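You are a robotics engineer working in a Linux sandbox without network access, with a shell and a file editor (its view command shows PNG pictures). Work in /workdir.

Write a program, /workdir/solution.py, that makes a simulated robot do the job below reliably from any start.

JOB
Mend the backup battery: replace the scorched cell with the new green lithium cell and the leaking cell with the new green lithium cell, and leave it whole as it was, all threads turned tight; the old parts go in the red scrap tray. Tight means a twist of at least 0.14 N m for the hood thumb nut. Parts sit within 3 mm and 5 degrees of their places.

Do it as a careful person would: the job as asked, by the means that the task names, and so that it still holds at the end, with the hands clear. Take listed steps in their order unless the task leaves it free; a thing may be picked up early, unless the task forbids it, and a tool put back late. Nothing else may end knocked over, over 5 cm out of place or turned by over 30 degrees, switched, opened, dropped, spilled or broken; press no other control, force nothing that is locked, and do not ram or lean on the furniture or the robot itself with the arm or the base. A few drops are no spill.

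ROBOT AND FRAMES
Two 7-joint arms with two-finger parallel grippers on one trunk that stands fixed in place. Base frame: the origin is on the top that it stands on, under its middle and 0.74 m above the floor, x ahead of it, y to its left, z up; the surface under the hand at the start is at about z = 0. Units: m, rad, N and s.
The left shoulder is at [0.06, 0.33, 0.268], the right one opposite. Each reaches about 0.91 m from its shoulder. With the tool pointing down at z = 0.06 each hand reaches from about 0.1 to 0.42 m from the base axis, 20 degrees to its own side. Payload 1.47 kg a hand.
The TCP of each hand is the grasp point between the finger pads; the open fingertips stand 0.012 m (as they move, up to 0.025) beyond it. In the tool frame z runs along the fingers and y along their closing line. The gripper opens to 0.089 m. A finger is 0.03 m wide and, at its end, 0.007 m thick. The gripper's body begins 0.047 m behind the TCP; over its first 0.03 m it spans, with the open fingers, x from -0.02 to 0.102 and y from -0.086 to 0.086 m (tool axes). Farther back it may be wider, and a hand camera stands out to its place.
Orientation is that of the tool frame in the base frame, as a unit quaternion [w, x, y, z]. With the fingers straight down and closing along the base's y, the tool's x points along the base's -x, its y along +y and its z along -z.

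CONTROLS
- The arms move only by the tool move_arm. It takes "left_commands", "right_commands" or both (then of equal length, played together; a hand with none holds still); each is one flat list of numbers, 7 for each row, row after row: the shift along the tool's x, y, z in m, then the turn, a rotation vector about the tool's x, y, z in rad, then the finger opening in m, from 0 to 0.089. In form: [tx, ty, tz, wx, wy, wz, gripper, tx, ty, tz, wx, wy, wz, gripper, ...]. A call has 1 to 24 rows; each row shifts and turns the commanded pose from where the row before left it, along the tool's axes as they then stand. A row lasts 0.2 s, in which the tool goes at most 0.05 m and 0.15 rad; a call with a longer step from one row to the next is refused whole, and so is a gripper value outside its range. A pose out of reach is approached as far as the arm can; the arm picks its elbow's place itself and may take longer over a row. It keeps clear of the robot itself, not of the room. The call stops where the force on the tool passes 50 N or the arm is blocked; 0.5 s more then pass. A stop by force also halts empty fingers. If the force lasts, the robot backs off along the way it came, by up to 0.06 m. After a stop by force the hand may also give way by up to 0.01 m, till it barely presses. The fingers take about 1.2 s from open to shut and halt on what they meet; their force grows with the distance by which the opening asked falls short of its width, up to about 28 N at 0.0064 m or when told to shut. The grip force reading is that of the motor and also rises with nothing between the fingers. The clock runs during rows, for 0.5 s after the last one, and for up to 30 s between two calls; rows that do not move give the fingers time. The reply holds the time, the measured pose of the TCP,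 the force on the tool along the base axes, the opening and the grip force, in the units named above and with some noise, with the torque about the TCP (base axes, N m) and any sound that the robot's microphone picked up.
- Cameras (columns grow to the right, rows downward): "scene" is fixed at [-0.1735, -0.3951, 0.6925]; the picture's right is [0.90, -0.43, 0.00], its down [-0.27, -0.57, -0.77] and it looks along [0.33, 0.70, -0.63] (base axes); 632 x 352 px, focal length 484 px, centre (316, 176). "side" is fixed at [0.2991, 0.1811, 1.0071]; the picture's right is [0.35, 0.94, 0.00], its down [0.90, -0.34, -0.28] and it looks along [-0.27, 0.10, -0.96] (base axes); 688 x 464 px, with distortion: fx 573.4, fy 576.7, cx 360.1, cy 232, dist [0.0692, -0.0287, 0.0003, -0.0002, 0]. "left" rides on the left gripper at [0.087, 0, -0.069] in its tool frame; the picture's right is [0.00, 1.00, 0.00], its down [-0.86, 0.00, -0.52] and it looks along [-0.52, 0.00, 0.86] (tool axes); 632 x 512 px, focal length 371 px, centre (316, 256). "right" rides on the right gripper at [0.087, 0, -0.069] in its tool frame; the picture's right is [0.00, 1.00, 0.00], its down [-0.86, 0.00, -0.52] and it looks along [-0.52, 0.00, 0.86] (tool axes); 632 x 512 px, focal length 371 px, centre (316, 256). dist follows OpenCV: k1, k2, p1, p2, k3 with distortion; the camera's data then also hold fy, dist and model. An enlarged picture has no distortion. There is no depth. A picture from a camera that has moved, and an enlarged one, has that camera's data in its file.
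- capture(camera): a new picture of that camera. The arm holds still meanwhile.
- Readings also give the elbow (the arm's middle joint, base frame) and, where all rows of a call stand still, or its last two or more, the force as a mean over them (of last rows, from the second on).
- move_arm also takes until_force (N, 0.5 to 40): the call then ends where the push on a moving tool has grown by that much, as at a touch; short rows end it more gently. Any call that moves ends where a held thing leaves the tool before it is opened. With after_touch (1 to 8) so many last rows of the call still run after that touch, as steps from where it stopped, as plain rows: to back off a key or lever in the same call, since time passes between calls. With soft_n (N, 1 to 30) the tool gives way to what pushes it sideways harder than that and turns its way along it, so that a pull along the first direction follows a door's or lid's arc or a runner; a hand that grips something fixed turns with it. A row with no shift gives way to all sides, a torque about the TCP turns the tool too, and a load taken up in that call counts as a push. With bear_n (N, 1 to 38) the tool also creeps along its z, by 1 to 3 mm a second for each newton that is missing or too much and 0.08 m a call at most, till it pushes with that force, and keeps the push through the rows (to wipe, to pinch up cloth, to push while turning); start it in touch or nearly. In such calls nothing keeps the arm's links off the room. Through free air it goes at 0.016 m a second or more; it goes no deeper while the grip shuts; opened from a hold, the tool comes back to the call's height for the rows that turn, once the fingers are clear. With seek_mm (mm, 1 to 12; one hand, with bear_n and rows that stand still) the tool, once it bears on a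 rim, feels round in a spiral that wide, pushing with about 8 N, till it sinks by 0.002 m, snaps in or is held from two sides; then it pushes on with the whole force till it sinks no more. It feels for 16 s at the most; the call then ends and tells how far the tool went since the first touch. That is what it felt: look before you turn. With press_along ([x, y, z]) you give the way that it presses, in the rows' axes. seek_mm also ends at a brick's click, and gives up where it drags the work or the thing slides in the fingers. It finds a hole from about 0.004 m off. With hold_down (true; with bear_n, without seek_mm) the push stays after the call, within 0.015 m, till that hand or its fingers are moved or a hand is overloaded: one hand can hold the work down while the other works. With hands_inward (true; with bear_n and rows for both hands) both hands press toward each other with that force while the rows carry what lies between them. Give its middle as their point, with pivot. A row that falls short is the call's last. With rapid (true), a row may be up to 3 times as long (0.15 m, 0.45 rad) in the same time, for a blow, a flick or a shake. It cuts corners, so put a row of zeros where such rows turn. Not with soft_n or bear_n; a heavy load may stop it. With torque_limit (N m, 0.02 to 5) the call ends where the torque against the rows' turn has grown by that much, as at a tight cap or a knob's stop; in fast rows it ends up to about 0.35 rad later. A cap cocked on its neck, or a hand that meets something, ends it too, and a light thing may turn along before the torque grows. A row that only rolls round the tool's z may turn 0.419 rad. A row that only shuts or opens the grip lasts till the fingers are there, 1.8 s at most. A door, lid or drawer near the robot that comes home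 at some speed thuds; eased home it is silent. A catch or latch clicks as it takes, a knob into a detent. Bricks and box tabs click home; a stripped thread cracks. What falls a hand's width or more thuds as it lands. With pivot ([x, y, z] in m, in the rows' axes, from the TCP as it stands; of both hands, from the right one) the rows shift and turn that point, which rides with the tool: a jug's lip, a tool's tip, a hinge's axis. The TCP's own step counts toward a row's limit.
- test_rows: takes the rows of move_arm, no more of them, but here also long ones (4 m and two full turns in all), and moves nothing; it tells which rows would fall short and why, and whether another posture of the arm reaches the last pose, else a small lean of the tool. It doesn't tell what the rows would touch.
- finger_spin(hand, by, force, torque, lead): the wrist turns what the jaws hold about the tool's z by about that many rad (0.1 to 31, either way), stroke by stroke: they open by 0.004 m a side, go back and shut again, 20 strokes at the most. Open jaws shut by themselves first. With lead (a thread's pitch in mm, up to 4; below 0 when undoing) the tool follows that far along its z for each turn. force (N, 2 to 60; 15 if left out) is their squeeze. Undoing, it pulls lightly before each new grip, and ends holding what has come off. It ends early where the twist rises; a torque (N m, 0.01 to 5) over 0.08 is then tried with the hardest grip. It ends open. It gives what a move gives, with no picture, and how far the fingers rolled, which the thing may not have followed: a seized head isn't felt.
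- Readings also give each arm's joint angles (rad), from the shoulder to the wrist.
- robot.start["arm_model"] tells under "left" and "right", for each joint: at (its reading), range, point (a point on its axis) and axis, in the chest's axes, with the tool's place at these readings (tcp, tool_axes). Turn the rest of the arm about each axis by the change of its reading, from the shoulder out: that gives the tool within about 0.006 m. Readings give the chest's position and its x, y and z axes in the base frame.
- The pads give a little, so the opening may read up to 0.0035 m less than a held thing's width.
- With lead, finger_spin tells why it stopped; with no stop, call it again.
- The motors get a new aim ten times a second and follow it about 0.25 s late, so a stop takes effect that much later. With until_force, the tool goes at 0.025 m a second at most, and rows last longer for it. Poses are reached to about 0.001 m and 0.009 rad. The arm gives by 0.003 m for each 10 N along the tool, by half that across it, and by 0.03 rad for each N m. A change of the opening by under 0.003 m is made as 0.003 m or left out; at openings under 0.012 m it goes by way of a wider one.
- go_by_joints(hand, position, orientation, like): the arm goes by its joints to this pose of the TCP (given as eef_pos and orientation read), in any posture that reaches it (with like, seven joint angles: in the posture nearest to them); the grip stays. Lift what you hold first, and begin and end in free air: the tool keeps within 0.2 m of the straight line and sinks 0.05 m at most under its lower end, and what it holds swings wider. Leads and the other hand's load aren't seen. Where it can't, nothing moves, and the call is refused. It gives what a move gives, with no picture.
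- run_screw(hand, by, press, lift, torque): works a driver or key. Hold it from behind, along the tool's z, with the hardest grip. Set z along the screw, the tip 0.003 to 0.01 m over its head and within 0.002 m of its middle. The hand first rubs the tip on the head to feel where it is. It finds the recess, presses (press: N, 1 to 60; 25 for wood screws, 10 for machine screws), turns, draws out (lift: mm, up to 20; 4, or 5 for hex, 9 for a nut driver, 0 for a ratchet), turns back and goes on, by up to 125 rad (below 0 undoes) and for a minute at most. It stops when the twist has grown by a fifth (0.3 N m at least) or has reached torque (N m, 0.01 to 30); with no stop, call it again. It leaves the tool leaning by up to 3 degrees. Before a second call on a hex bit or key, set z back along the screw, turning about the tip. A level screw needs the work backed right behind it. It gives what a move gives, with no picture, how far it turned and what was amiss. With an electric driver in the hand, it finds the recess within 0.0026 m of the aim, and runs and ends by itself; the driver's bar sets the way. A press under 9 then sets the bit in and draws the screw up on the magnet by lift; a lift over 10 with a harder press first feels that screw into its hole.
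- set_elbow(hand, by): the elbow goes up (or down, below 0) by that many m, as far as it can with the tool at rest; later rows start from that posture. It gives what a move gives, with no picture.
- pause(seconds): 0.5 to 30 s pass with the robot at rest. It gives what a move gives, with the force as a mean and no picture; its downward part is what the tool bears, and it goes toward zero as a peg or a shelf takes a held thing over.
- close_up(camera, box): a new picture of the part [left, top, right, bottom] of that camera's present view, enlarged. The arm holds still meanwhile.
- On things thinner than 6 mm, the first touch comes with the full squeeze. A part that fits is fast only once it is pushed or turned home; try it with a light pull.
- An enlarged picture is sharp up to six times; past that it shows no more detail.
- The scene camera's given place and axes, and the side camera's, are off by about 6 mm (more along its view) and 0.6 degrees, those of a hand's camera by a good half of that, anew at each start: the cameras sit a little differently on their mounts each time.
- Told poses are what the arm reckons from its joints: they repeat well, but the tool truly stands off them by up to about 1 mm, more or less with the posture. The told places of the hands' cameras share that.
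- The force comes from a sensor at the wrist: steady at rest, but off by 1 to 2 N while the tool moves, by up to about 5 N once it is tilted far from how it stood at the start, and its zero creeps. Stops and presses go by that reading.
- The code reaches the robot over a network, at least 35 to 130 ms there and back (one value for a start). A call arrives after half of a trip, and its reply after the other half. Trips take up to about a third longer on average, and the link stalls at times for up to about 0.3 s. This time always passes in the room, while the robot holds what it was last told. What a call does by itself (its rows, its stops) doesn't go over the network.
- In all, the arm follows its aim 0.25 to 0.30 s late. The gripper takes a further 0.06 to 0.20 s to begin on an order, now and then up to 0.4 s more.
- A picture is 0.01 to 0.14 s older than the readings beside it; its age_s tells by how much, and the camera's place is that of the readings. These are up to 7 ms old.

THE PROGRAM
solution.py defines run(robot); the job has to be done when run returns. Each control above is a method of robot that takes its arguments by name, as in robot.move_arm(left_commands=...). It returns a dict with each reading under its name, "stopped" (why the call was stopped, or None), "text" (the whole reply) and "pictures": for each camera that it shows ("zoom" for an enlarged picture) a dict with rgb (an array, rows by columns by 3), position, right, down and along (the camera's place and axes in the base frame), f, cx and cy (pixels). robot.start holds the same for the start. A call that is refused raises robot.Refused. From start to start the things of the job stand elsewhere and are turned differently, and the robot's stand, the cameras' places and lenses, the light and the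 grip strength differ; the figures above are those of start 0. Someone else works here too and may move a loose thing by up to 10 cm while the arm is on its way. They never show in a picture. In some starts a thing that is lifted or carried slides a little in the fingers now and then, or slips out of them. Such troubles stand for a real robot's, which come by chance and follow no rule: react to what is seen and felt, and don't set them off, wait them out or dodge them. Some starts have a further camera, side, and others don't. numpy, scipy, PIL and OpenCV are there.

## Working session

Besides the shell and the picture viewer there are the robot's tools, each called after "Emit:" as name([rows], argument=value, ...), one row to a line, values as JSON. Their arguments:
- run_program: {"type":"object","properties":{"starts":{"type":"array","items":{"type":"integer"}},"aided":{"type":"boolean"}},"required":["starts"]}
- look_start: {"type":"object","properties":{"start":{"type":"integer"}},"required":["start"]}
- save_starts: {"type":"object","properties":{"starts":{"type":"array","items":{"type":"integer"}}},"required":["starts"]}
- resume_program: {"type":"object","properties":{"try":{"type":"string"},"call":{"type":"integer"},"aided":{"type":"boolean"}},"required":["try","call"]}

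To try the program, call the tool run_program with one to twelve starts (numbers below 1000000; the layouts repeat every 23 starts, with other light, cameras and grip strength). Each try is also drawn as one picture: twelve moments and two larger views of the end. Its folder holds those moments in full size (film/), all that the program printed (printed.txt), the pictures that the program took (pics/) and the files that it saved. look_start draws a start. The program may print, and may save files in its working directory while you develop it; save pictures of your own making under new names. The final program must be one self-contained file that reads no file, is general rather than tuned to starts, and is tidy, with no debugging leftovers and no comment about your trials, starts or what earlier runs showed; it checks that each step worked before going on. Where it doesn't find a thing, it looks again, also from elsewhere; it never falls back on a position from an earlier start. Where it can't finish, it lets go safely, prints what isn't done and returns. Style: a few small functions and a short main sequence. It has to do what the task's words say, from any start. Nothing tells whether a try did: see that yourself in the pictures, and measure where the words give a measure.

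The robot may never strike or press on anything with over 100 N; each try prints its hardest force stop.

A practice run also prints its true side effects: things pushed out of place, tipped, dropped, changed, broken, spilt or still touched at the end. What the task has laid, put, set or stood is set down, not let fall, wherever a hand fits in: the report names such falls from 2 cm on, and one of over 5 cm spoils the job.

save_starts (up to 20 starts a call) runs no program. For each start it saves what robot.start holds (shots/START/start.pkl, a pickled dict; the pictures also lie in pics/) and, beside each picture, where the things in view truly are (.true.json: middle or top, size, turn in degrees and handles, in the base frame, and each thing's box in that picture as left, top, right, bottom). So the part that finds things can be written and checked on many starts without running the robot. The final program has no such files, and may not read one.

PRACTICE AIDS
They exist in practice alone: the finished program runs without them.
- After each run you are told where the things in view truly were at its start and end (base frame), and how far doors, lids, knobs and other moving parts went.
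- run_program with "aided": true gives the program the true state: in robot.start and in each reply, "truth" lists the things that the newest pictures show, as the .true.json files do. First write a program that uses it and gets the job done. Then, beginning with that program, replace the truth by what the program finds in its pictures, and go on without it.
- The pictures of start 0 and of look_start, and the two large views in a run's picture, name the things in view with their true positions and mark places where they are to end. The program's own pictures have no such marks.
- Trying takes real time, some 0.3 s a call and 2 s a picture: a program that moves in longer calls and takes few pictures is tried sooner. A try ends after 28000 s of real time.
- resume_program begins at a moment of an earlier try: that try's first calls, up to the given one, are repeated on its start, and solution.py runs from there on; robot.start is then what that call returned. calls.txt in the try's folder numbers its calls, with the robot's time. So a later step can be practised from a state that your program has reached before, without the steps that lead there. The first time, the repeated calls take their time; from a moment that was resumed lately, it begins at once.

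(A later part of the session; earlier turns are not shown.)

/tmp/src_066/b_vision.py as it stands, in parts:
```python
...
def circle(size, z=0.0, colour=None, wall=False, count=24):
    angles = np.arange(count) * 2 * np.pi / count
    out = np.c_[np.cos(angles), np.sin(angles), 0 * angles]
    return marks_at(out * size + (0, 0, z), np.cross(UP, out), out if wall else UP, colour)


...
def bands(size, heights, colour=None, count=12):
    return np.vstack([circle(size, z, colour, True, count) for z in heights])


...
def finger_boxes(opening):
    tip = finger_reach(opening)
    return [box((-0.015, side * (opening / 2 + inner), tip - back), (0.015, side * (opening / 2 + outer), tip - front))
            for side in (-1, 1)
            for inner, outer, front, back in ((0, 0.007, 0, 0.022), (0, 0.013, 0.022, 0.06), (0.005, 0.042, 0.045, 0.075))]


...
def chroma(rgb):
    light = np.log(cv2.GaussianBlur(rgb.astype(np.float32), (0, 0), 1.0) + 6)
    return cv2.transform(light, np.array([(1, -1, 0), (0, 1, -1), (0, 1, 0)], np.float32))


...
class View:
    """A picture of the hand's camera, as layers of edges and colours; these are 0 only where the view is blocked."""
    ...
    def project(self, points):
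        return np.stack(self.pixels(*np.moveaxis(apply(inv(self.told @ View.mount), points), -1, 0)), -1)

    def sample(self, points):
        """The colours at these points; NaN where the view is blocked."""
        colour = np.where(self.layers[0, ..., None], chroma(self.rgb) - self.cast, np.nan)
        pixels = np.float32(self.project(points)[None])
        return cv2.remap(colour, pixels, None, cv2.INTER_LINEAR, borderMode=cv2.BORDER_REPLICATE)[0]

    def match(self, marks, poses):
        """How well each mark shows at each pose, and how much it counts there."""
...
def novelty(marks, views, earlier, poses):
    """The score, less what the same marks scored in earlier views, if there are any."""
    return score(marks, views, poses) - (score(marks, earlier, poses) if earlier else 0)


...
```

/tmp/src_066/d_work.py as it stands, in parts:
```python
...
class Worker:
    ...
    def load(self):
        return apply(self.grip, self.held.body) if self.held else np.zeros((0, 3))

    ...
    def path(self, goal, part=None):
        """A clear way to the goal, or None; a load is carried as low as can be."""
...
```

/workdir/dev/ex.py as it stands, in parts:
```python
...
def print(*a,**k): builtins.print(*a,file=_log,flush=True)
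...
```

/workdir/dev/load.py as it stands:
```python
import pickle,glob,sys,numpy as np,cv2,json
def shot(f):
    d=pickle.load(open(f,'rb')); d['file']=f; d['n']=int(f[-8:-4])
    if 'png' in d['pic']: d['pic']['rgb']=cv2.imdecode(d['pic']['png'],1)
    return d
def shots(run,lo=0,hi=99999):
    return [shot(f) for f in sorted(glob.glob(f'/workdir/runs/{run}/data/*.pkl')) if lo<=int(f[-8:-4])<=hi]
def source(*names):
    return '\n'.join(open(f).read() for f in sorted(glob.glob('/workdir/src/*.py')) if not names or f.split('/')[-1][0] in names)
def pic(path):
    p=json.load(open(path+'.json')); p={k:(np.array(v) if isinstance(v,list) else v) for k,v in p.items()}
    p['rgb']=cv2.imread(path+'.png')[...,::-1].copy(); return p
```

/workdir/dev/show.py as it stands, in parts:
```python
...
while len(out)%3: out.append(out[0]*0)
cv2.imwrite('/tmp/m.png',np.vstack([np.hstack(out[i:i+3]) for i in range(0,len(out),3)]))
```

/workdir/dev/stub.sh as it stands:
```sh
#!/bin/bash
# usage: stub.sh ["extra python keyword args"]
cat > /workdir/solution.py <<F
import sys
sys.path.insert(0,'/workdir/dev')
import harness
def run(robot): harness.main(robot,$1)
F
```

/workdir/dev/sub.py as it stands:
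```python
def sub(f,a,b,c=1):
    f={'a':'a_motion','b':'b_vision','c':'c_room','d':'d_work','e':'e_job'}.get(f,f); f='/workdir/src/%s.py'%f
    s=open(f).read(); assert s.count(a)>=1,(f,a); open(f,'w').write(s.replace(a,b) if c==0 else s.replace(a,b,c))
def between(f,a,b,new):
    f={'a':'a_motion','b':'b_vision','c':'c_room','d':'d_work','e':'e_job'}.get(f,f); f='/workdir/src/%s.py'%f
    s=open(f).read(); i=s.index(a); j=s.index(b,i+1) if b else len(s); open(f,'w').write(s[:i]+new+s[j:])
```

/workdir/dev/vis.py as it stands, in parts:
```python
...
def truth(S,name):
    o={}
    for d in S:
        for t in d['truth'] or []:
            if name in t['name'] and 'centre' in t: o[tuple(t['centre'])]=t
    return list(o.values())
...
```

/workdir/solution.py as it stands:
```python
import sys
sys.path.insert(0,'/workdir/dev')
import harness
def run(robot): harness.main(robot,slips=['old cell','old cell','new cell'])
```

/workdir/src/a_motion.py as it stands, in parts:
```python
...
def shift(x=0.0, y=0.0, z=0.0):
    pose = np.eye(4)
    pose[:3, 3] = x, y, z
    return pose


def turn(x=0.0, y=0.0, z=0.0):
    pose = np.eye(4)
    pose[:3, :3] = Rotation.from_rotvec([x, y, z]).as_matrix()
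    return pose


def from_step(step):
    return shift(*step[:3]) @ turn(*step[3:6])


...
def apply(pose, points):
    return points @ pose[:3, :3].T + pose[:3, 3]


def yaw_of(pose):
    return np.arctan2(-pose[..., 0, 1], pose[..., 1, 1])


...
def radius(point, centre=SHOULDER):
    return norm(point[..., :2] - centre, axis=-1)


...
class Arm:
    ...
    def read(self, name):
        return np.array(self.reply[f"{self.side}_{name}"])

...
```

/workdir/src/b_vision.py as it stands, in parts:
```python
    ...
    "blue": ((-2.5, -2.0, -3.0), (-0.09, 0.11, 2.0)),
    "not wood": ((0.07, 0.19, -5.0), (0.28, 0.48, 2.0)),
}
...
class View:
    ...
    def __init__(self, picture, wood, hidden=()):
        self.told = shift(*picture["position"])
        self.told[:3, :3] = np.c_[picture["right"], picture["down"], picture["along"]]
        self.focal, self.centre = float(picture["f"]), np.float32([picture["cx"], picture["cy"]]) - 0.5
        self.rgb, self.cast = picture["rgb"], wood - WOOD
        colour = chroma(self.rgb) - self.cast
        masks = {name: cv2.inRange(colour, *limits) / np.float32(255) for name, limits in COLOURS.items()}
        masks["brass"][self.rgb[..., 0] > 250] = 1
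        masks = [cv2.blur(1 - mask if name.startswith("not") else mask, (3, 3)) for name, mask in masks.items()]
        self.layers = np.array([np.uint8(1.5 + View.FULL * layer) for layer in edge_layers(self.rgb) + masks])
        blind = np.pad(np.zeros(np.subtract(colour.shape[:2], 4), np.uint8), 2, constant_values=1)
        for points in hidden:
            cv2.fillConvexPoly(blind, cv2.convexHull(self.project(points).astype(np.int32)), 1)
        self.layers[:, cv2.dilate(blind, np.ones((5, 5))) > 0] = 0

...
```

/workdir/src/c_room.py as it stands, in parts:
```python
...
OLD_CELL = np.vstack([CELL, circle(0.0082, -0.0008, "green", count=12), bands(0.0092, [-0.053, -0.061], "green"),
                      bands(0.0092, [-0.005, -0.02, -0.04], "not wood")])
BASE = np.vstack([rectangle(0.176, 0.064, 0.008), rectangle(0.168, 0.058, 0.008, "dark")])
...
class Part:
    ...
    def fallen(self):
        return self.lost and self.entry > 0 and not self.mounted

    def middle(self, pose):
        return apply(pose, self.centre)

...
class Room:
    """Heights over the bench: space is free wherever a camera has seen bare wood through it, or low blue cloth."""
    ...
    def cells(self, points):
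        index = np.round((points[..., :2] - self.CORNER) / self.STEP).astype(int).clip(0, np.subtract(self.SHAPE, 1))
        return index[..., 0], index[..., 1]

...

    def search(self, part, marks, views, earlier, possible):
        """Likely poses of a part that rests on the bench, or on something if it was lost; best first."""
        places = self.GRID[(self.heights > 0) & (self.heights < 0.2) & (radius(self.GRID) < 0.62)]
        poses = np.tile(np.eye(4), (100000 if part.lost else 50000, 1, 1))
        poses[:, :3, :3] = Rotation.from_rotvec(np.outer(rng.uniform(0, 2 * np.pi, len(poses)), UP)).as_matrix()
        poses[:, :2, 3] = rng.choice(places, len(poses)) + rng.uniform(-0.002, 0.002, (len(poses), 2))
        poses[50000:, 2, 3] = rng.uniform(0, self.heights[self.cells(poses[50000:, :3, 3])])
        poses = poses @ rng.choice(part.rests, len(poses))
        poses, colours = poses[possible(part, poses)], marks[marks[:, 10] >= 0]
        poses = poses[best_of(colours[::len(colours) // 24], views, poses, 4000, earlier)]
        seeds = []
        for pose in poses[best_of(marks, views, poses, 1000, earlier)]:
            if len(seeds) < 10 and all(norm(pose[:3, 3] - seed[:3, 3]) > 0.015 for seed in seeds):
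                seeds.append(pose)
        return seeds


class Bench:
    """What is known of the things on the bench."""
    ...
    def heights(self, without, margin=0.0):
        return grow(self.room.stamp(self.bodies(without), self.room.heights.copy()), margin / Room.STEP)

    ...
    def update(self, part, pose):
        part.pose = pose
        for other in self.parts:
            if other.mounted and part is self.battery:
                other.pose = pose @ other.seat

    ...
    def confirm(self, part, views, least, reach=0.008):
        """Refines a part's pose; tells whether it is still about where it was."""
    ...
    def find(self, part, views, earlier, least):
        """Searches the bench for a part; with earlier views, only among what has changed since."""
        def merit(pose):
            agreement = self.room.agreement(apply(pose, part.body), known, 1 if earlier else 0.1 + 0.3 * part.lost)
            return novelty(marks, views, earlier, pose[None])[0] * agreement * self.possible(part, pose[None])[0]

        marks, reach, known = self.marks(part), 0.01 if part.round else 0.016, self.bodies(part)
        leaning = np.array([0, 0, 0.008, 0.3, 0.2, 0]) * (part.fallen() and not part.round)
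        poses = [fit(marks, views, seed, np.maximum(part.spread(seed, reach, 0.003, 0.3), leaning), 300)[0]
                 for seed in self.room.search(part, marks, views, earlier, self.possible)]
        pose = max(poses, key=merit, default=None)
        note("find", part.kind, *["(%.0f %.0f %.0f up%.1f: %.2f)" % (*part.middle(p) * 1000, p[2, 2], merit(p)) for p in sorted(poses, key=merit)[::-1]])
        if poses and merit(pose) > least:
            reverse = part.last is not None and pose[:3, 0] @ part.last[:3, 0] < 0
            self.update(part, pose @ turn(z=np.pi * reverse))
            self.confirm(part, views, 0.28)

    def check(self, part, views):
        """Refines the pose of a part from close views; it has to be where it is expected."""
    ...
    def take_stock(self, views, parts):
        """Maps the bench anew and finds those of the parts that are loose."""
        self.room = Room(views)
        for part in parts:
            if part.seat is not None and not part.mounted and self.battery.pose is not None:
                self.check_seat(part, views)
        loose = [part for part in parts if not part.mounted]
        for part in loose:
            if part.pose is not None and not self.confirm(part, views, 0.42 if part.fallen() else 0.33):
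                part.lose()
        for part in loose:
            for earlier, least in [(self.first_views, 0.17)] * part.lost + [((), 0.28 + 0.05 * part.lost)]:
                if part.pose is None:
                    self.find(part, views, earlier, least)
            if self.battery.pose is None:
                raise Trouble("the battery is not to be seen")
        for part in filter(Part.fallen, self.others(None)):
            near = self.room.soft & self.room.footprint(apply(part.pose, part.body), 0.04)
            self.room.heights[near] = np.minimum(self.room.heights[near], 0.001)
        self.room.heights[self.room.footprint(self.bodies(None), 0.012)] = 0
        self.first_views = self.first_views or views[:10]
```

```bash
cd /workdir && cp -r src /tmp/src_068 && export PYTHONPATH=dev:$PYTHONPATH && python3 - <<'E'
from sub import *
sub('b','''    "not wood": ((0.07, 0.19, -5.0), (0.28, 0.48, 2.0)),''','''    "stain": ((0.3, 0.27, -5.0), (2.5, 1.6, -0.3)),''')
sub('b','''cv2.blur(1 - mask if name.startswith("not") else mask, (3, 3)) for name, mask in masks.items()]''','''cv2.blur(mask, (3, 3)) for mask in masks.values()]''')
sub('c','''"not wood")])''','''"stain")])''')
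between('c','''    def search(self, part''','''        poses, colours = poses[possible''','''    def search(self, part, marks, views, earlier, possible):
        """Likely poses of a part on the bench, best first; a lost part may also lie on something or lean on it."""
        places = self.GRID[(self.heights > 0) & (self.heights < 0.2) & (radius(self.GRID) < 0.62)]
        poses = np.tile(np.eye(4), (50000 * (1 + part.lost + (part.fallen() and not part.round)), 1, 1))
        poses[:, :3, :3] = Rotation.from_rotvec(np.outer(rng.uniform(0, 2 * np.pi, len(poses)), UP)).as_matrix()
        poses[:, :2, 3] = rng.choice(places, len(poses)) + rng.uniform(-0.002, 0.002, (len(poses), 2))
        poses = poses @ rng.choice(part.rests, len(poses))
        raised, leaning = poses[50000:100000], poses[100000:]
        raised[:, 2, 3] += rng.uniform(0, self.heights[self.cells(raised[:, :3, 3])])
        for pose, slant in zip(leaning, rng.uniform(-0.7, 0.7, (len(leaning), 3)) * (1, 1, 0)):
            pose[:3, :3] = pose[:3, :3] @ cv2.Rodrigues(slant)[0]
        leaning[:, 2, 3] = -(leaning[:, 2, :3] @ box(part.low, part.high, 1).T).min(1)
''')
sub('c','''            self.confirm(part, views, 0.28)

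''','''            if not self.confirm(part, views, 0.28) and part.fallen():
                part.pose = None

''')
sub('c','''            for earlier, least in [(self.first_views, 0.17)] * part.lost + [((), 0.28 + 0.05 * part.lost)]:''','''            plain = 0.2 if part is self.battery else 0.28 + part.lost * (0.05 if part.round else 0.14)
            for earlier, least in [(self.first_views, 0.17)] * part.lost + [((), plain)]:''')
E
cat > dev/refind.py <<'E'
"""usage: refind.py RUN...: replays each search for a lost part and compares with the truth."""
import sys,re; sys.path.insert(0,'/workdir/dev')
from load import *
lines=[]
def note(*a,**k):
    if a[0]=='find': lines.append(' '.join(a[2:5]))
    if a[0]=='confirm': lines.append('q%.2f'%a[2])
exec(source())
def views_of(S,wood):
    out=[]
    for d in S:
        r=d['reply']; w_,x,y,z=r['left_orientation']
        T=from_step(np.r_[r['left_eef_pos'],Rotation.from_quat([x,y,z,w_]).as_rotvec()])
        out.append(View(d['pic'],wood,[apply(T,p) for p in finger_boxes(r['left_gripper_width'])]))
    return out
def cases(run):
    L=open(f'/workdir/runs/{run}/log.txt').read().splitlines(); caps=[]; want=None
    for l in L:
        m=re.match(r'TROUBLE the (.*) has left the fingers',l)
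        if m: want=m.group(1); caps=[]
        m=re.match(r'#(\d+) capture',l)
        if m: caps.append(int(m.group(1)))
        if want and l.startswith('confirm battery') and len(caps)>6: yield want,caps[-10:]; want=None
for run in sys.argv[1:]:
  for kind,caps in cases(run):
    S=[shot(f'/workdir/runs/{run}/data/%04d.pkl'%n) for n in caps]; st=S[-1]['state']
    if not S[0]['truth'] or 'wood' not in st: continue
    View.mount=st['mount']
    F0=[d for d in shots(run,0,60) if d['tag']=='survey'][:10]
    if len(F0)<8: continue
    V=views_of(S,st['wood']); F=views_of(F0,st['wood'])
    b=Bench()
    for p,(k,pose,m,seat) in zip(b.parts,st['parts']): p.pose,p.mounted,p.seat=pose,m,seat
    lost=[p for p in b.parts if p.kind==kind and p.pose is None]
    if not lost: continue
    part=lost[0]; part.lost=True; b.first_views=F; lines.clear()
    import time; t0=time.time(); b.take_stock(V,[part]); t0=time.time()-t0
    words={'old cell':('scorch','leak'),'new cell':('new','green lith'),'nut':('nut',),'board':('board',),'hood':('hood',),'battery':('battery',)}[kind]
    T={o['name']:np.array(o['centre']) for d in S for o in d['truth'] if any(w in o['name'] for w in words) and 'holder' not in o['name']}
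    name=part.pose is not None and T and min(T,key=lambda n:norm(T[n]-part.middle(part.pose)))
    print(run,kind,('err %.0f up%.2f %s'%(norm(T[name]-part.middle(part.pose))*1000,part.pose[2,2],'MOUNTED'*part.mounted)) if name else 'NONE %s'%[t.round(3) for t in T.values()],'%.0fs'%t0,' | '.join(lines)[:150],flush=True)
E
nproc; for s in 722 701 713 715 704 707 708; do python3 dev/refind.py 068_start$s > /tmp/rf_$s.txt 2>&1 & done; wait; cat /tmp/rf_7*.txt
```

```text
2
068_start701 old cell NONE [array([0.284, 0.067, 0.009]), array([0.262, 0.128, 0.043])] 40s (252 94 16 up0.0: 0.13) (257 67 41 up1.0: 0.10) (98 34 6 up0.0: 0.10) | (257 66 49 up1.0: 0.19) (265 40 6 up0.0: 0.18) (220 -179 6 up0.0: 0.17)
068_start704 new cell err 97 up0.00  29s (202 509 9 up0.0: 0.44) (202 509 8 up0.0: 0.42) (202 509 7 up0.0: 0.32) | q0.50
068_start704 old cell err 2 up1.00  23s (162 -24 36 up1.0: 0.32) (165 -21 43 up1.0: 0.17) (155 -46 12 up0.0: 0.14) | q0.40
068_start704 old cell err 1 up0.00  15s (283 31 10 up0.0: 0.31) (283 31 10 up0.0: 0.27) (280 30 7 up0.0: 0.24) | q0.40
068_start707 old cell NONE [array([0.238, 0.05 , 0.009]), array([0.286, 0.114, 0.043])] 39s (260 37 38 up1.0: 0.12) (236 45 9 up0.0: 0.12) (286 165 75 up1.0: 0.10) | (188 -69 6 up0.0: 0.18) (187 -69 6 up0.0: 0.18) (260 38 38 up1.0: 0.18)
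068_start707 old cell NONE [array([ 0.251, -0.024,  0.009]), array([0.286, 0.114, 0.043])] 30s (250 -23 8 up0.0: 0.14) (283 169 60 up1.0: 0.09) (254 459 18 up0.0: 0.07) | (167 -72 6 up0.0: 0.16) (176 -6 6 up0.0: 0.16) (167 -88 6 up0.0: 0.16)
068_start707 new cell err 338 up0.00  8s (219 161 9 up0.0: 0.46) (219 161 9 up0.0: 0.43) (218 161 8 up0.0: 0.38) | q0.52
068_start707 new cell err 260 up0.00  7s (191 243 9 up0.0: 0.40) (191 243 10 up0.0: 0.39) (286 190 71 up1.0: 0.21) | q0.55
068_start708 old cell NONE [array([ 0.207, -0.041,  0.013]), array([0.223, 0.113, 0.043])] 43s (207 -40 12 up0.0: 0.20) (208 -40 18 up0.0: 0.18) (211 -40 21 up0.0: 0.16) | q0.27 | (243 -27 6 up0.0: 0.30) (244 -25 7 up0.0: 0.29) (243 -18 6 up0.0:
068_start708 new cell err 1 up0.00  23s (130 183 10 up0.0: 0.40) (130 183 10 up0.0: 0.40) (136 183 9 up0.0: 0.25) | q0.52
068_start708 old cell NONE [array([ 0.207, -0.041,  0.013]), array([0.221, 0.114, 0.043])] 12s (224 116 57 up1.0: 0.15) (214 99 32 up0.0: 0.11) (190 -4 7 up0.0: 0.10) | (223 115 54 up1.0: 0.24) (220 -179 8 up0.0: 0.17) (220 -179 8 up0.0: 0.17)
068_start713 old cell NONE [array([ 0.217, -0.024,  0.013]), array([0.229, 0.127, 0.043])] 41s (222 -25 7 up0.0: 0.16) (188 7 12 up0.0: 0.15) (181 -1 12 up0.0: 0.15) | (195 12 6 up0.0: 0.25) (188 7 12 up0.0: 0.25) (217 -24 12 up0.0: 0.22)
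068_start713 old cell err 1 up1.00  23s (186 7 36 up1.0: 0.25) (195 -1 52 up1.0: 0.14) (180 -5 32 up0.0: 0.14) | q0.33
068_start715 old cell NONE [array([0.112, 0.039, 0.009]), array([0.162, 0.111, 0.043])] 39s (111 39 9 up0.0: 0.15) (120 4 7 up0.0: 0.14) (120 3 7 up0.0: 0.14) | (125 3 12 up0.0: 0.25) (149 12 9 up0.0: 0.25) (120 4 7 up0.0: 0.25)
068_start715 old cell NONE [array([0.214, 0.288, 0.009]), array([0.162, 0.111, 0.043])] 29s (240 321 8 up0.0: 0.16) (213 288 9 up0.0: 0.11) (267 349 6 up0.0: 0.10) | (239 321 9 up0.0: 0.20) (224 13 6 up0.0: 0.19) (237 295 39 up1.0: 0.18)
068_start722 board NONE [array([0.157, 0.204, 0.047])] 65s (187 178 44 up-0.8: 0.11) (141 228 38 up0.9: 0.11) (181 176 27 up-0.8: 0.11) | (283 -46 56 up0.8: 0.39) (281 -48 52 up0.8: 0.39) (265 -26 15 up0.9: 0.
```

```bash
cd /workdir && cat > /tmp/t_st.py <<'E'
import sys; sys.argv=sys.argv[:1]; exec(open('/workdir/dev/refind.py').read())
out=[]
for run,k,c in (('068_start701',0,(0.284,0.067,0.009)),('068_start707',0,(0.238,0.05,0.009)),('068_start715',1,(0.214,0.288,0.009)),('068_start713',0,(0.217,-0.024,0.013))):
    kind,caps=list(cases(run))[k]; S=[shot(f'/workdir/runs/{run}/data/%04d.pkl'%n) for n in caps]; st=S[-1]['state']; View.mount=st['mount']
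    V=views_of(S,st['wood']); c=np.array(c); row=[]
    V=[v for v in V if 40<v.project(c)[0]<590 and 40<v.project(c)[1]<470 and v.layers[0][int(v.project(c)[1]),int(v.project(c)[0])]>0]
    for v in V[:4]:
        u,w=v.project(c).astype(int); sl=(slice(w-40,w+40),slice(u-40,u+40)); col=chroma(v.rgb)-v.cast
        print(run,col[w-1:w+2,u-1:u+2].mean((0,1)).round(2),v.rgb[w,u])
        m=v.layers[BINS+list(COLOURS).index('stain')][sl]
        row.append(cv2.resize(np.hstack([v.rgb[sl][...,::-1],np.dstack([m]*3)]),None,fx=2.3,fy=2.3))
    while len(row)<4: row.append(row[0]*0)
    out.append(np.hstack(row))
cv2.imwrite('/tmp/m.png',np.vstack(out))
E
python3 /tmp/t_st.py
```

```text
068_start701 [ 0.23  0.27 -1.25] [41 30 22]
068_start701 [ 0.18  0.2  -1.04] [50 40 33]
068_start701 [ 0.19  0.21 -1.04] [51 40 33]
068_start701 [ 0.14  0.17 -0.97] [49 42 37]
068_start707 [ 0.06  0.23 -1.24] [41 35 28]
068_start707 [ 0.06  0.17 -1.25] [36 32 27]
068_start707 [ 0.11  0.14 -1.17] [46 37 35]
068_start707 [ 0.12  0.12 -0.79] [60 49 43]
068_start715 [ 0.07  0.16 -0.14] [160 143 122]
068_start715 [-0.16  0.24 -0.33] [60 65 45]
068_start715 [ 0.14  0.25 -0.96] [52 41 31]
068_start715 [ 0.    0.19 -0.35] [98 96 75]
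068_start713 [ 0.08  0.12 -0.89] [24 19 17]
068_start713 [ 0.19  0.14 -1.28] [34 29 26]
068_start713 [ 0.25  0.2  -0.97] [53 40 33]
068_start713 [ 0.18  0.16 -0.64] [56 44 36]
```

View /tmp/m.png

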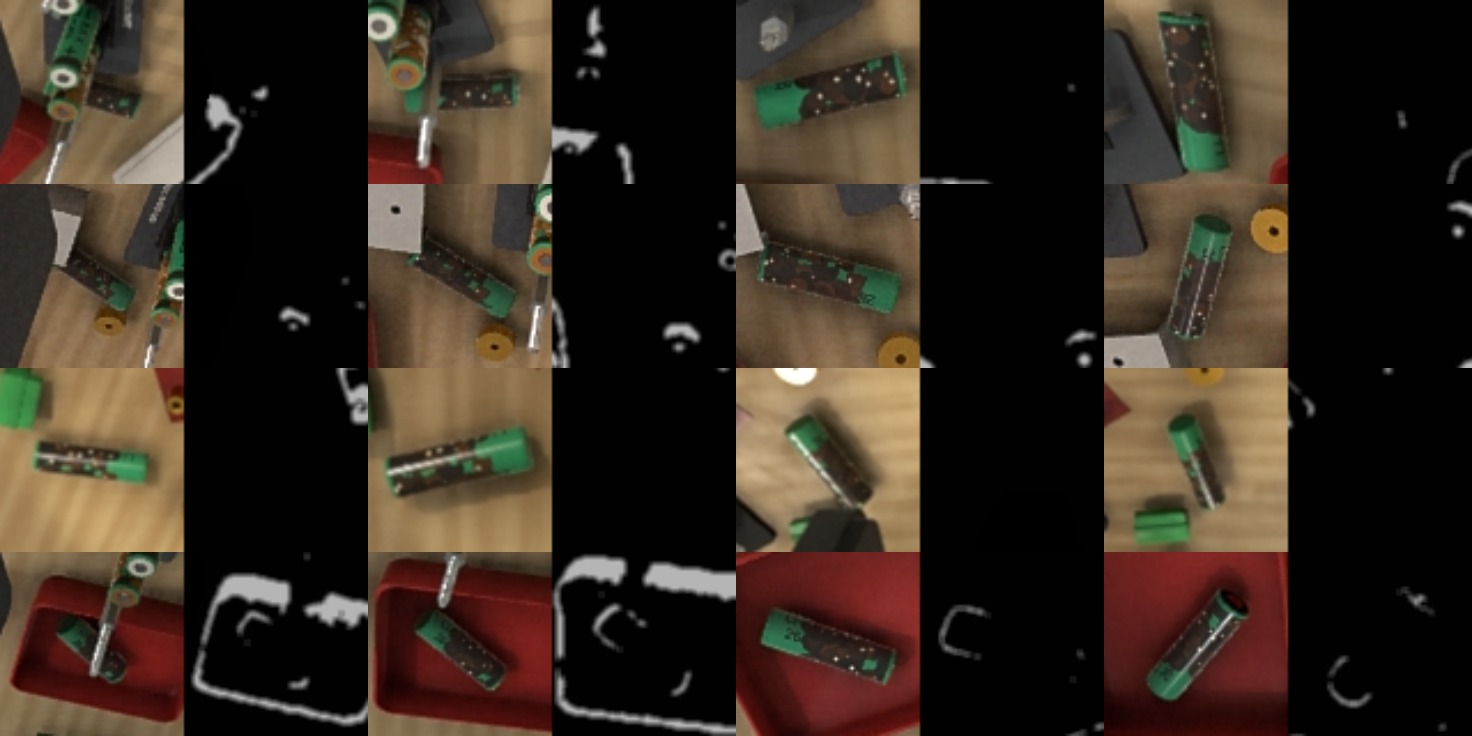

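```bash
cd /workdir && cat > /tmp/t_col.py <<'E'
import sys; sys.path.insert(0,'/workdir/dev')
from load import *
G={'note':lambda *a,**k:None}; exec(source('a','b','c'),G); globals().update(G)
import glob
rows={'scorch':[],'leak':[],'base':[]}
for run in sorted(glob.glob('/workdir/runs/06[2-8]_start*')):
    run=run.split('/')[-1]; n=0
    for f in sorted(glob.glob(f'/workdir/runs/{run}/data/*.pkl')):
        d=pickle.load(open(f,'rb'))
        if not d['tag'].startswith(('scrap','find bad')) or d['state']['held'] is not None or not d['truth']: continue
        n+=1
        if n>5: break
        d=shot(f); st=d['state']; View.mount=st['mount']; v=View(d['pic'],st['wood'])
        for i,(k,p,m,s) in enumerate(st['parts']):
            if k=='old cell' and m:
                for o in d['truth']:
                  for w in rows:
                    if w in o['name'] and norm(np.array(o['centre'][:2])-p[:2,3])<0.008:
                        mk=bands(0.0092,[-0.008,-0.016,-0.024,-0.032]); P=apply(p,mk[:,:3]); nn=mk[:,6:9]@p[:3,:3].T; to=d['pic']['position']-P; to/=norm(to,axis=1,keepdims=True)
                        ok=((nn*to).sum(1)>0.3)&(abs(nn@st['parts'][0][1][:3,1])>0.8)
                        if ok.any(): rows[w].append(v.sample(P[ok]))
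        B=st['parts'][0][1]; P=apply(B,np.array([(x,y,0.008) for x in (-.07,0,.07) for y in(-.028,.028)])); P=P[(P-B[:3,3])@(d['pic']['position']-B[:3,3])>0.001]
        if len(P): rows['base'].append(v.sample(P))
for k,r in rows.items():
    r=np.vstack(r); r=r[~np.isnan(r).any(1)]; print(k,len(r)); print(np.percentile(r,[5,20,35,50,65,80,95],axis=0).T.round(2))
    for name,lim in dict(char=((0.06,0.06,-5),(2.5,1.0,-0.7)),rust=((0.24,0.36,-5),(2.5,2,0.5)),rust2=((0.2,0.25,-5),(2.5,2,0.5))).items(): print('  ',name,((r>lim[0])&(r<lim[1])).all(1).mean().round(2),end='')
    print()
E
python3 /tmp/t_col.py
```

```text
scorch 246
[[ 0.1   0.19  0.22  0.24  0.25  0.28  0.33]
 [ 0.18  0.29  0.41  0.43  0.45  0.47  0.51]
 [-1.69 -1.41 -1.32 -1.24 -1.18 -1.07 -0.91]]
   char 0.98   rust 0.45   rust2 0.74
leak 352
[[ 0.05  0.09  0.13  0.24  0.35  0.39  0.51]
 [ 0.12  0.23  0.29  0.43  0.57  0.69  0.86]
 [-1.37 -0.93 -0.74 -0.61 -0.48 -0.15  0.19]]
   char 0.32   rust 0.49   rust2 0.57
base 516
[[-0.02 -0.01 -0.01 -0.    0.    0.01  0.02]
 [ 0.01  0.01  0.02  0.02  0.03  0.04  0.06]
 [-1.13 -0.95 -0.81 -0.73 -0.66 -0.58 -0.28]]
   char 0.01   rust 0.0   rust2 0.0
```

```bash
cd /workdir && export PYTHONPATH=dev:$PYTHONPATH && python3 - <<'E'
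from sub import *
sub('b','''"stain": ((0.3, 0.27, -5.0), (2.5, 1.6, -0.3)),''','''"stain": ((0.05, 0.08, -5.0), (2.5, 2.0, -0.45)),''')
E
sed -i "s/'new cell':('new','green lith')/'new cell':('new','green','cell')/" dev/refind.py
(python3 dev/refind.py 068_start701 068_start715 068_start704 > /tmp/rf_a.txt 2>&1 &  python3 dev/refind.py 068_start707 068_start708 068_start713  > /tmp/rf_b.txt 2>&1; wait); cat /tmp/rf_a.txt /tmp/rf_b.txt | grep "old cell"
```

```text
068_start701 old cell NONE [array([0.284, 0.067, 0.009]), array([0.262, 0.128, 0.043])] 10s (261 64 49 up1.0: 0.11) (85 33 8 up0.0: 0.11) (246 32 11 up0.0: 0.11) | (283 68 8 up0.0: 0.33) (262 64 49 up1.0: 0.24) (245 16 8 up0.0: 0.24)
068_start715 old cell err 1 up0.00  8s (111 38 8 up0.0: 0.35) (149 12 9 up0.0: 0.21) (141 6 8 up0.0: 0.20) | q0.48
068_start715 old cell NONE [array([0.214, 0.288, 0.009]), array([0.162, 0.111, 0.043])] 11s (247 318 11 up0.0: 0.17) (239 322 9 up0.0: 0.17) (270 351 6 up0.0: 0.14) | q0.27 | (164 328 6 up0.0: 0.23) (256 -182 8 up0.0: 0.22) (256 -185 6 up0.0:
068_start704 old cell err 2 up1.00  7s (162 -24 35 up1.0: 0.28) (326 372 6 up0.0: 0.17) (247 301 6 up0.0: 0.15) | q0.43
068_start704 old cell err 1 up0.00  5s (283 31 10 up0.0: 0.32) (267 28 8 up0.0: 0.23) (272 29 12 up0.0: 0.23) | q0.45
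068_start707 old cell err 1 up0.00  7s (238 51 9 up0.0: 0.37) (236 46 9 up0.0: 0.29) (237 51 9 up0.0: 0.26) | q0.48
068_start707 old cell err 2 up0.00  8s (250 -23 8 up0.0: 0.35) (246 -26 6 up0.0: 0.22) (254 -19 10 up0.0: 0.19) | q0.45
068_start708 old cell err 1 up0.00  7s (207 -40 12 up0.0: 0.33) (206 -49 7 up0.0: 0.28) (206 -38 12 up0.0: 0.27) | q0.47
068_start708 old cell err 1 up0.01  6s (216 -46 30 up0.0: 0.18) (186 -10 7 up0.0: 0.17) (204 -10 33 up0.0: 0.17) | q0.48
068_start713 old cell err 1 up0.00  8s (217 -24 12 up0.0: 0.32) (216 -24 12 up0.0: 0.32) (220 -21 12 up0.0: 0.27) | q0.46
068_start713 old cell err 1 up1.00  8s (186 7 36 up1.0: 0.21) (183 -43 12 up0.0: 0.17) (227 -15 30 up0.0: 0.17) | q0.36
```

```bash
cd /workdir && cat > /tmp/t_lean.py <<'E'
import sys; sys.argv=sys.argv[:1]; exec(open('/workdir/dev/refind.py').read())
run='068_start722'
kind,caps=list(cases(run))[0]; S=[shot(f'/workdir/runs/{run}/data/%04d.pkl'%n) for n in caps]; st=S[-1]['state']; View.mount=st['mount']
V=views_of(S,st['wood']); F=views_of([d for d in shots(run,0,60) if d['tag']=='survey'][:10],st['wood'])
print([o for o in S[1]['truth'] if 'board' in o['name']])
best=[]
for yaw in np.radians([115,125,135]):
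  for roll in (-0.8,0,0.8):
    g=shift(0.157,0.204,0.042)@turn(z=yaw)@turn(y=0.45)@turn(x=roll)
    best.append(fit(BOARD,V,g,(0.015,0.015,0.015,0.5,0.3,0.2),3000))
p,q=max(best,key=lambda b:b[1]); print([round(b[1],2) for b in best]); print(p.round(3),q,novelty(BOARD,V,F,p[None]))
out=[]
for v in V:
    u,w=v.project(p[:3,3]).astype(int); im=v.rgb[...,::-1].copy()
    for a in v.project(apply(p,BOARD[BOARD[:,8]>0][:,:3])): cv2.circle(im,tuple(a.astype(int)),0,(0,255,255),-1)
    if 30<u<600 and 30<w<490: out.append(cv2.warpAffine(im,np.array([[2.2,0,185-2.2*u],[0,2.2,185-2.2*w]]),(370,370)))
while len(out)%4: out.append(out[0]*0)
cv2.imwrite('/tmp/m.png',np.vstack([np.hstack(out[i:i+4]) for i in range(0,len(out),4)]))
E
python3 /tmp/t_lean.py
```

```text
[{'name': 'red contact board', 'centre': [0.157, 0.204, 0.047], 'size': [0.168, 0.038, 0.016], 'yaw': -46.0, 'tilt': 29, 'foot_top_z': [0.0, 0.094]}]
[np.float64(0.37), np.float64(0.36), np.float64(0.35), np.float64(0.42), np.float64(0.53), np.float64(0.36), np.float64(0.4), np.float64(0.53), np.float64(0.38)]
[[-0.61  -0.719 -0.332  0.16 ]
 [ 0.629 -0.695  0.349  0.2  ]
 [-0.482  0.004  0.876  0.042]
 [ 0.     0.     0.     1.   ]] 0.5257649447431186 [0.44889723]
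```

View /tmp/m.png

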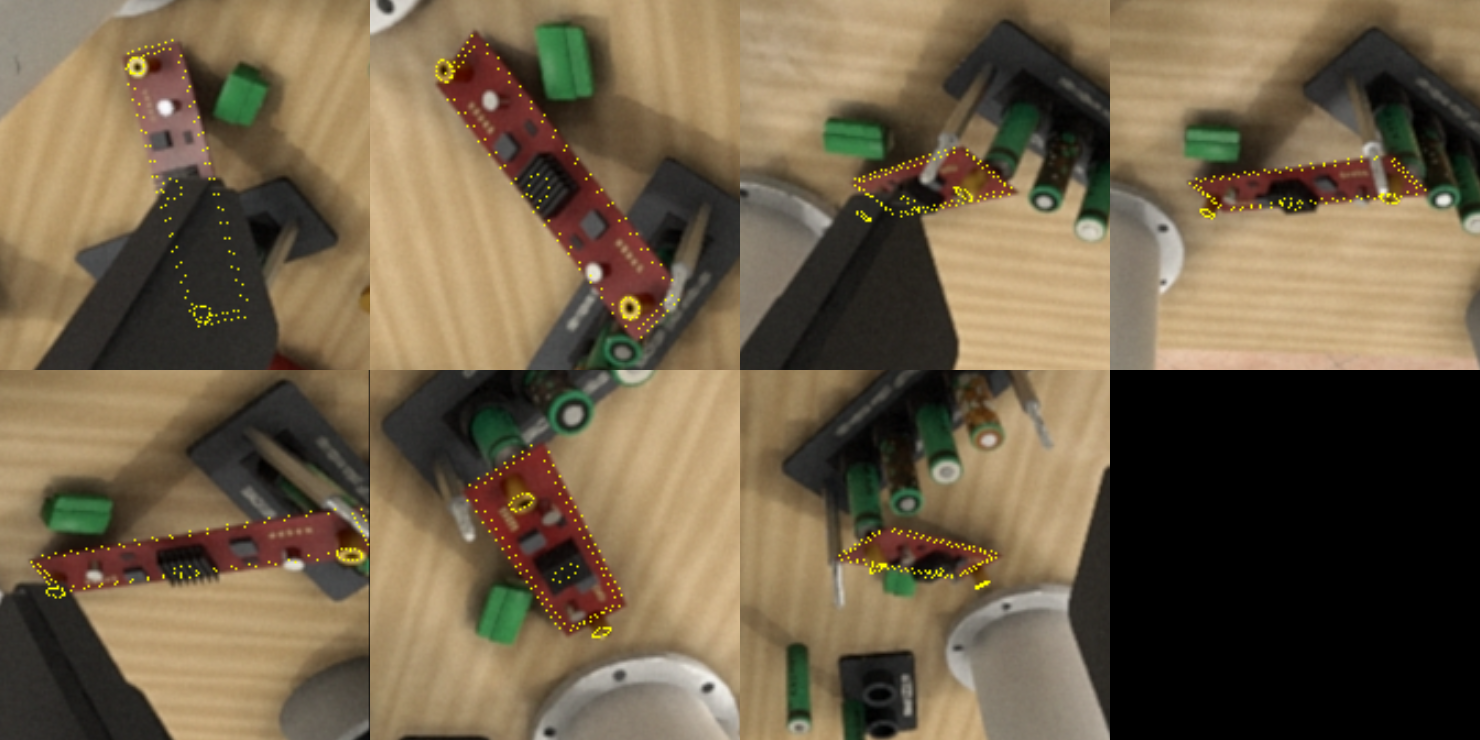

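```bash
cd /workdir && export PYTHONPATH=dev:$PYTHONPATH && python3 - <<'E'
from sub import *
between('c','''    def search(self, part''','''        poses, colours = poses[possible''','''    def guesses(self, part, count):
        """Random resting poses of a part on the bumps of the map, most of them near where it was last."""
        places = self.GRID[(self.heights > 0) & (self.heights < 0.2) & (radius(self.GRID) < 0.62)]
        odds = 1 / (0.01 + radius(places, part.last[:2, 3]) ** 2) ** 1.5 if part.last is not None else np.ones(len(places))
        poses = np.tile(np.eye(4), (count, 1, 1))
        poses[:, :3, :3] = Rotation.from_rotvec(np.outer(rng.uniform(0, 2 * np.pi, count), UP)).as_matrix()
        poses[:, :2, 3] = rng.choice(places, count, p=odds / odds.sum()) + rng.uniform(-0.002, 0.002, (count, 2))
        return poses @ rng.choice(part.rests, count)

    def search(self, part, marks, views, earlier, possible):
        """Likely poses of a part on the bench, best first; a fallen part may also lie on something or lean on it."""
        poses = self.guesses(part, 120000 if part.cell else 60000)
        if part.fallen():
            raised, leaning = self.guesses(part, 80000), self.guesses(part, 40000 if part.round else 120000)
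            raised[:, 2, 3] += rng.uniform(0, self.heights[self.cells(raised[:, :3, 3])])
            leaning[:, :3, :3] @= Rotation.from_rotvec(rng.uniform(-0.7, 0.7, (len(leaning), 3)) * (1, 1, 0)).as_matrix()
            leaning[:, 2, 3] = -(leaning[:, 2, :3] @ box(part.low, part.high, 1).T).min(1)
            poses = np.vstack([poses, raised, leaning])
''')
E
sed -i 's/part=lost\[0\]; part.lost=True;/part=lost[0]; part.lost=True; part.last=lastpose(run,caps[0],b.parts.index(part));/' dev/refind.py
python3 - <<'E'
s=open('/workdir/dev/refind.py').read()
s=s.replace("for run in sys.argv[1:]:","""def lastpose(run,n,i):
    L=[l for l in open(f'/workdir/runs/{run}/log.txt') if re.match(r'#\\d+ \\d+/\\d+ move l',l) and int(l.split()[0][1:])<n and l.split(' w ')[1].startswith(('0.0 ','0.000'))]
    return shift(*eval(re.search(r' p (\\[[^]]*\\])',L[-1]).group(1))) if L else None
for run in sys.argv[1:]:""")
open('/workdir/dev/refind.py','w').write(s)
E
(python3 dev/refind.py 068_start722 068_start715  > /tmp/rf_a.txt 2>&1 &  python3 dev/refind.py 068_start701 068_start708  > /tmp/rf_b.txt 2>&1; wait); cat /tmp/rf_a.txt /tmp/rf_b.txt
```

```text
068_start722 board NONE [array([0.157, 0.204, 0.047])] 21s (140 221 32 up0.9: 0.16) (186 173 53 up-0.9: 0.14) (146 220 39 up0.9: 0.14) | (283 -40 60 up0.8: 0.39) (250 -23 62 up0.6: 0.37) (262 -65 5 up1.0: 0.36
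068_start715 old cell err 1 up0.00  11s (112 39 9 up0.0: 0.35) (112 39 9 up0.0: 0.35) (110 37 7 up0.0: 0.32) | q0.48
068_start715 old cell err 1 up0.00  12s (214 288 8 up0.0: 0.24) (214 285 6 up0.0: 0.19) (247 318 11 up0.0: 0.17) | q0.49
068_start701 old cell err 2 up0.00  12s (283 68 8 up0.0: 0.28) (279 86 22 up0.4: 0.20) (282 78 7 up0.0: 0.20) | q0.49
068_start708 old cell err 2 up0.00  14s (208 -40 14 up0.0: 0.34) (207 -40 12 up0.0: 0.33) (211 -43 14 up0.0: 0.31) | q0.47
068_start708 new cell err 1 up0.00  10s (130 183 10 up0.0: 0.40) (129 182 8 up0.0: 0.31) (132 182 17 up0.4: 0.24) | q0.52
068_start708 old cell err 39 up0.00  11s (186 -9 7 up0.0: 0.17) (209 121 38 up0.9: 0.17) (235 -63 12 up0.0: 0.16) | q0.31
```

```bash
cd /workdir && export PYTHONPATH=dev:$PYTHONPATH && python3 - <<'E'
from sub import *
sub('c','''np.array([0, 0, 0.008, 0.3, 0.2, 0])''','''np.array([0.035, 0, 0.01, 0.4, 0.2, 0])''')
E
cat > /tmp/t_lean2.py <<'E'
import sys; seed=int(sys.argv[1]); sys.argv=sys.argv[:1]; exec(open('/workdir/dev/refind.py').read())
rng=np.random.default_rng(seed)
run='068_start722'
kind,caps=list(cases(run))[0]; S=[shot(f'/workdir/runs/{run}/data/%04d.pkl'%n) for n in caps]; st=S[-1]['state']; View.mount=st['mount']
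V=views_of(S,st['wood']); F=views_of([d for d in shots(run,0,60) if d['tag']=='survey'][:10],st['wood'])
b=Bench()
for p,(k,pose,m,seat) in zip(b.parts,st['parts']): p.pose,p.mounted,p.seat=pose,m,seat
part=b.board; part.lost=True; part.last=shift(0.207,0.19,0.12); b.room=Room(V)
print('height at truth',b.room.heights[b.room.cells(np.array([0.16,0.2,0]))])
T=np.array([[-0.61,-0.719,-0.332,0.16],[0.629,-0.695,0.349,0.2],[-0.482,0.004,0.876,0.042],[0,0,0,1]])
col=BOARD[BOARD[:,10]>=0]; c=col[::len(col)//24]
print('true colour novelty',novelty(c,V,F,T[None]),len(c),c[:,10],c[:,8])
for s in b.room.search(part,BOARD,V,F,b.possible): print(s[:3,3].round(3),s[:3,2].round(2),np.degrees(yaw_of(s)).round(),novelty(c,V,F,s[None]).round(2),novelty(BOARD,V,F,s[None]).round(2))
for i in range(2): lines.clear(); part.pose=None; b.find(part,V,F,0.17); print(lines)
E
python3 /tmp/t_lean2.py 1
```

```text
height at truth 0.0
true colour novelty [0.57438578] 27 [13. 13. 13. 13. 13. 13. 13. 13. 13. 13. 13. 13. 13. 10. 10. 13. 13. 13.
 13. 13. 13. 13. 13. 13. 13. 13. 13.] [ 1.  1.  1.  1.  1.  1.  1.  1.  1.  1.  1.  1.  1.  1.  1. -1. -1. -1.
 -1. -1. -1. -1. -1. -1. -1. -1. -1.]
[0.137 0.23  0.027] [-0.26  0.13  0.96] 127.0 [0.25] [0.17]
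[0.195 0.179 0.066] [ 0.75  0.3  -0.59] -11.0 [0.33] [0.15]
[0.186 0.166 0.031] [0. 0. 1.] -50.0 [0.23] [0.15]
[0.199 0.18  0.018] [0. 0. 1.] -30.0 [0.19] [0.15]
[0.191 0.173 0.044] [ 0.38 -0.04 -0.93] -41.0 [0.23] [0.14]
[0.188 0.168 0.015] [0. 0. 1.] 137.0 [0.19] [0.14]
[0.16  0.235 0.046] [-0.54  0.13  0.83] 133.0 [0.21] [0.14]
[0.202 0.183 0.003] [0. 0. 1.] -25.0 [0.17] [0.13]
[0.162 0.146 0.003] [0. 0. 1.] -62.0 [0.17] [0.13]
[0.15  0.245 0.034] [ 0.46  0.17 -0.87] -88.0 [0.21] [0.13]
['(169 191 40 up-0.9: 0.19) (173 186 44 up-0.9: 0.18) (165 197 46 up0.8: 0.16)', 'q0.50']
['(156 204 45 up0.9: 0.25) (154 206 43 up0.9: 0.21) (170 190 41 up-0.9: 0.19)', 'q0.52']
```

```bash
cd /workdir && export PYTHONPATH=dev:$PYTHONPATH && python3 - <<'E'
from sub import *
sub('c','''            leaning[:, 2, 3] = -(lean''','''            leaning[:, :3, 3] -= np.matvec(leaning[:, :3, :3], rng.uniform(part.low, part.high, (len(leaning), 3)))
            leaning[:, 2, 3] = -(lean''')
E
python3 -c "import numpy; print(numpy.__version__)"; sed -i 's/np.matvec(leaning\[:, :3, :3\], rng.uniform(part.low, part.high, (len(leaning), 3)))/(leaning[:, :3, :3] * rng.uniform(part.low, part.high, (len(leaning), 1, 3))).sum(2)/; s/leaning\[:, :3, :3\] @= Rotation/leaning[:, :3, :3] = leaning[:, :3, :3] @ Rotation/' src/c_room.py; sed -n '/def guesses/,/return seeds/p' src/c_room.py;  python3 /tmp/t_lean2.py 1 | tail -12 & python3 /tmp/t_lean2.py 2 | tail -2; wait
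```

```text
2.3.5
    def guesses(self, part, count):
        """Random resting poses of a part on the bumps of the map, most of them near where it was last."""
        places = self.GRID[(self.heights > 0) & (self.heights < 0.2) & (radius(self.GRID) < 0.62)]
        odds = 1 / (0.01 + radius(places, part.last[:2, 3]) ** 2) ** 1.5 if part.last is not None else np.ones(len(places))
        poses = np.tile(np.eye(4), (count, 1, 1))
        poses[:, :3, :3] = Rotation.from_rotvec(np.outer(rng.uniform(0, 2 * np.pi, count), UP)).as_matrix()
        poses[:, :2, 3] = rng.choice(places, count, p=odds / odds.sum()) + rng.uniform(-0.002, 0.002, (count, 2))
        return poses @ rng.choice(part.rests, count)

    def search(self, part, marks, views, earlier, possible):
        """Likely poses of a part on the bench, best first; a fallen part may also lie on something or lean on it."""
        poses = self.guesses(part, 120000 if part.cell else 60000)
        if part.fallen():
            raised, leaning = self.guesses(part, 80000), self.guesses(part, 40000 if part.round else 120000)
            raised[:, 2, 3] += rng.uniform(0, self.heights[self.cells(raised[:, :3, 3])])
            leaning[:, :3, :3] = leaning[:, :3, :3] @ Rotation.from_rotvec(rng.uniform(-0.7, 0.7, (len(leaning), 3)) * (1, 1, 0)).as_matrix()
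            leaning[:, :3, 3] -= (leaning[:, :3, :3] * rng.uniform(part.low, part.high, (len(leaning), 1, 3))).sum(2)
            leaning[:, 2, 3] = -(leaning[:, 2, :3] @ box(part.low, part.high, 1).T).min(1)
            poses = np.vstack([poses, raised, leaning])
        poses, colours = poses[possible(part, poses)], marks[marks[:, 10] >= 0]
        poses = poses[best_of(colours[::len(colours) // 24], views, poses, 4000, earlier)]
        seeds = []
        for pose in poses[best_of(marks, views, poses, 1000, earlier)]:
            if len(seeds) < 10 and all(norm(pose[:3, 3] - seed[:3, 3]) > 0.015 for seed in seeds):
                seeds.append(pose)
        return seeds
[0.17  0.191 0.052] [-0.49  0.29  0.82] -41.0 [0.54] [0.29]
[0.153 0.208 0.034] [-0.38  0.12  0.92] -52.0 [0.37] [0.2]
[0.162 0.195 0.037] [-0.51 -0.11  0.85] -37.0 [0.3] [0.18]
[0.159 0.204 0.05 ] [-0.6  -0.22  0.77] 164.0 [0.32] [0.18]
[0.174 0.187 0.033] [0.   0.42 0.91] 134.0 [0.25] [0.17]
[0.177 0.18  0.06 ] [-0.75 -0.26  0.61] 169.0 [0.31] [0.16]
[0.144 0.222 0.034] [ 0.13 -0.19 -0.97] 123.0 [0.25] [0.16]
[0.183 0.175 0.048] [ 0.51 -0.01 -0.86] -47.0 [0.27] [0.16]
[0.192 0.179 0.064] [ 0.63 -0.09 -0.78] -30.0 [0.26] [0.16]
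[0.165 0.179 0.022] [-0.36 -0.09  0.93] -51.0 [0.24] [0.16]
['(158 202 47 up0.9: 0.28) (158 202 47 up0.9: 0.28) (158 202 47 up0.9: 0.28)', 'q0.53']
['(158 202 47 up0.9: 0.28) (158 202 47 up0.9: 0.28) (158 202 47 up0.9: 0.28)', 'q0.53']
['(158 202 47 up0.9: 0.28) (158 202 47 up0.9: 0.28) (159 203 49 up0.9: 0.26)', 'q0.53']
['(158 202 47 up0.9: 0.28) (158 202 47 up0.9: 0.28) (158 202 47 up0.9: 0.28)', 'q0.53']
```

```bash
cd /workdir && export PYTHONPATH=dev:$PYTHONPATH && python3 - <<'E'
from sub import *
between('c','''        if part.fallen():
            raised''','''        poses, colours = poses[possible''','''        if part.fallen():
            raised, leaning = self.guesses(part, 80000), self.guesses(part, 40000 if part.round else 120000)
            raised[:, 2, 3] += rng.uniform(0, self.heights[self.cells(raised[:, :3, 3])])
            slants, props = rng.uniform(-0.7, 0.7, (len(leaning), 3)), rng.uniform(part.low, part.high, (len(leaning), 1, 3))
            leaning[:, :3, :3] = leaning[:, :3, :3] @ Rotation.from_rotvec(slants * (1, 1, 0)).as_matrix()
            leaning[:, :3, 3] -= (leaning[:, :3, :3] * props).sum(2)
            leaning[:, 2, 3] = -(leaning[:, 2, :3] @ box(part.low, part.high, 1).T).min(1)
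            poses = np.vstack([poses, raised, leaning])
''')
E
grep -n "" runs/068_start722/calls.txt | sed -n '424,430p;464,470p' | cut -c1-150; grep -n "474\.\|473\." runs/068_start722/calls.txt | cut -c1-150
```

```text
424:424 471.7 s test_rows
425:425 471.8 s test_rows
426:426 473.8 s move_arm
427:427 474.6 s move_arm
428:428 475.8 s move_arm
429:429 478.0 s move_arm
430:430 478.8 s move_arm
464:464 518.6 s move_arm
465:465 519.5 s set_elbow
466:466 519.6 s capture
467:467 534.2 s move_arm
468:468 535.6 s move_arm
469:469 537.2 s move_arm
470:470 539.4 s move_arm
426:426 473.8 s move_arm
427:427 474.6 s move_arm
```

```bash
cd /workdir && dev/stub.sh "resume=('068_start722',428),lose=True,stop=6"
```

```text
(no output)
```

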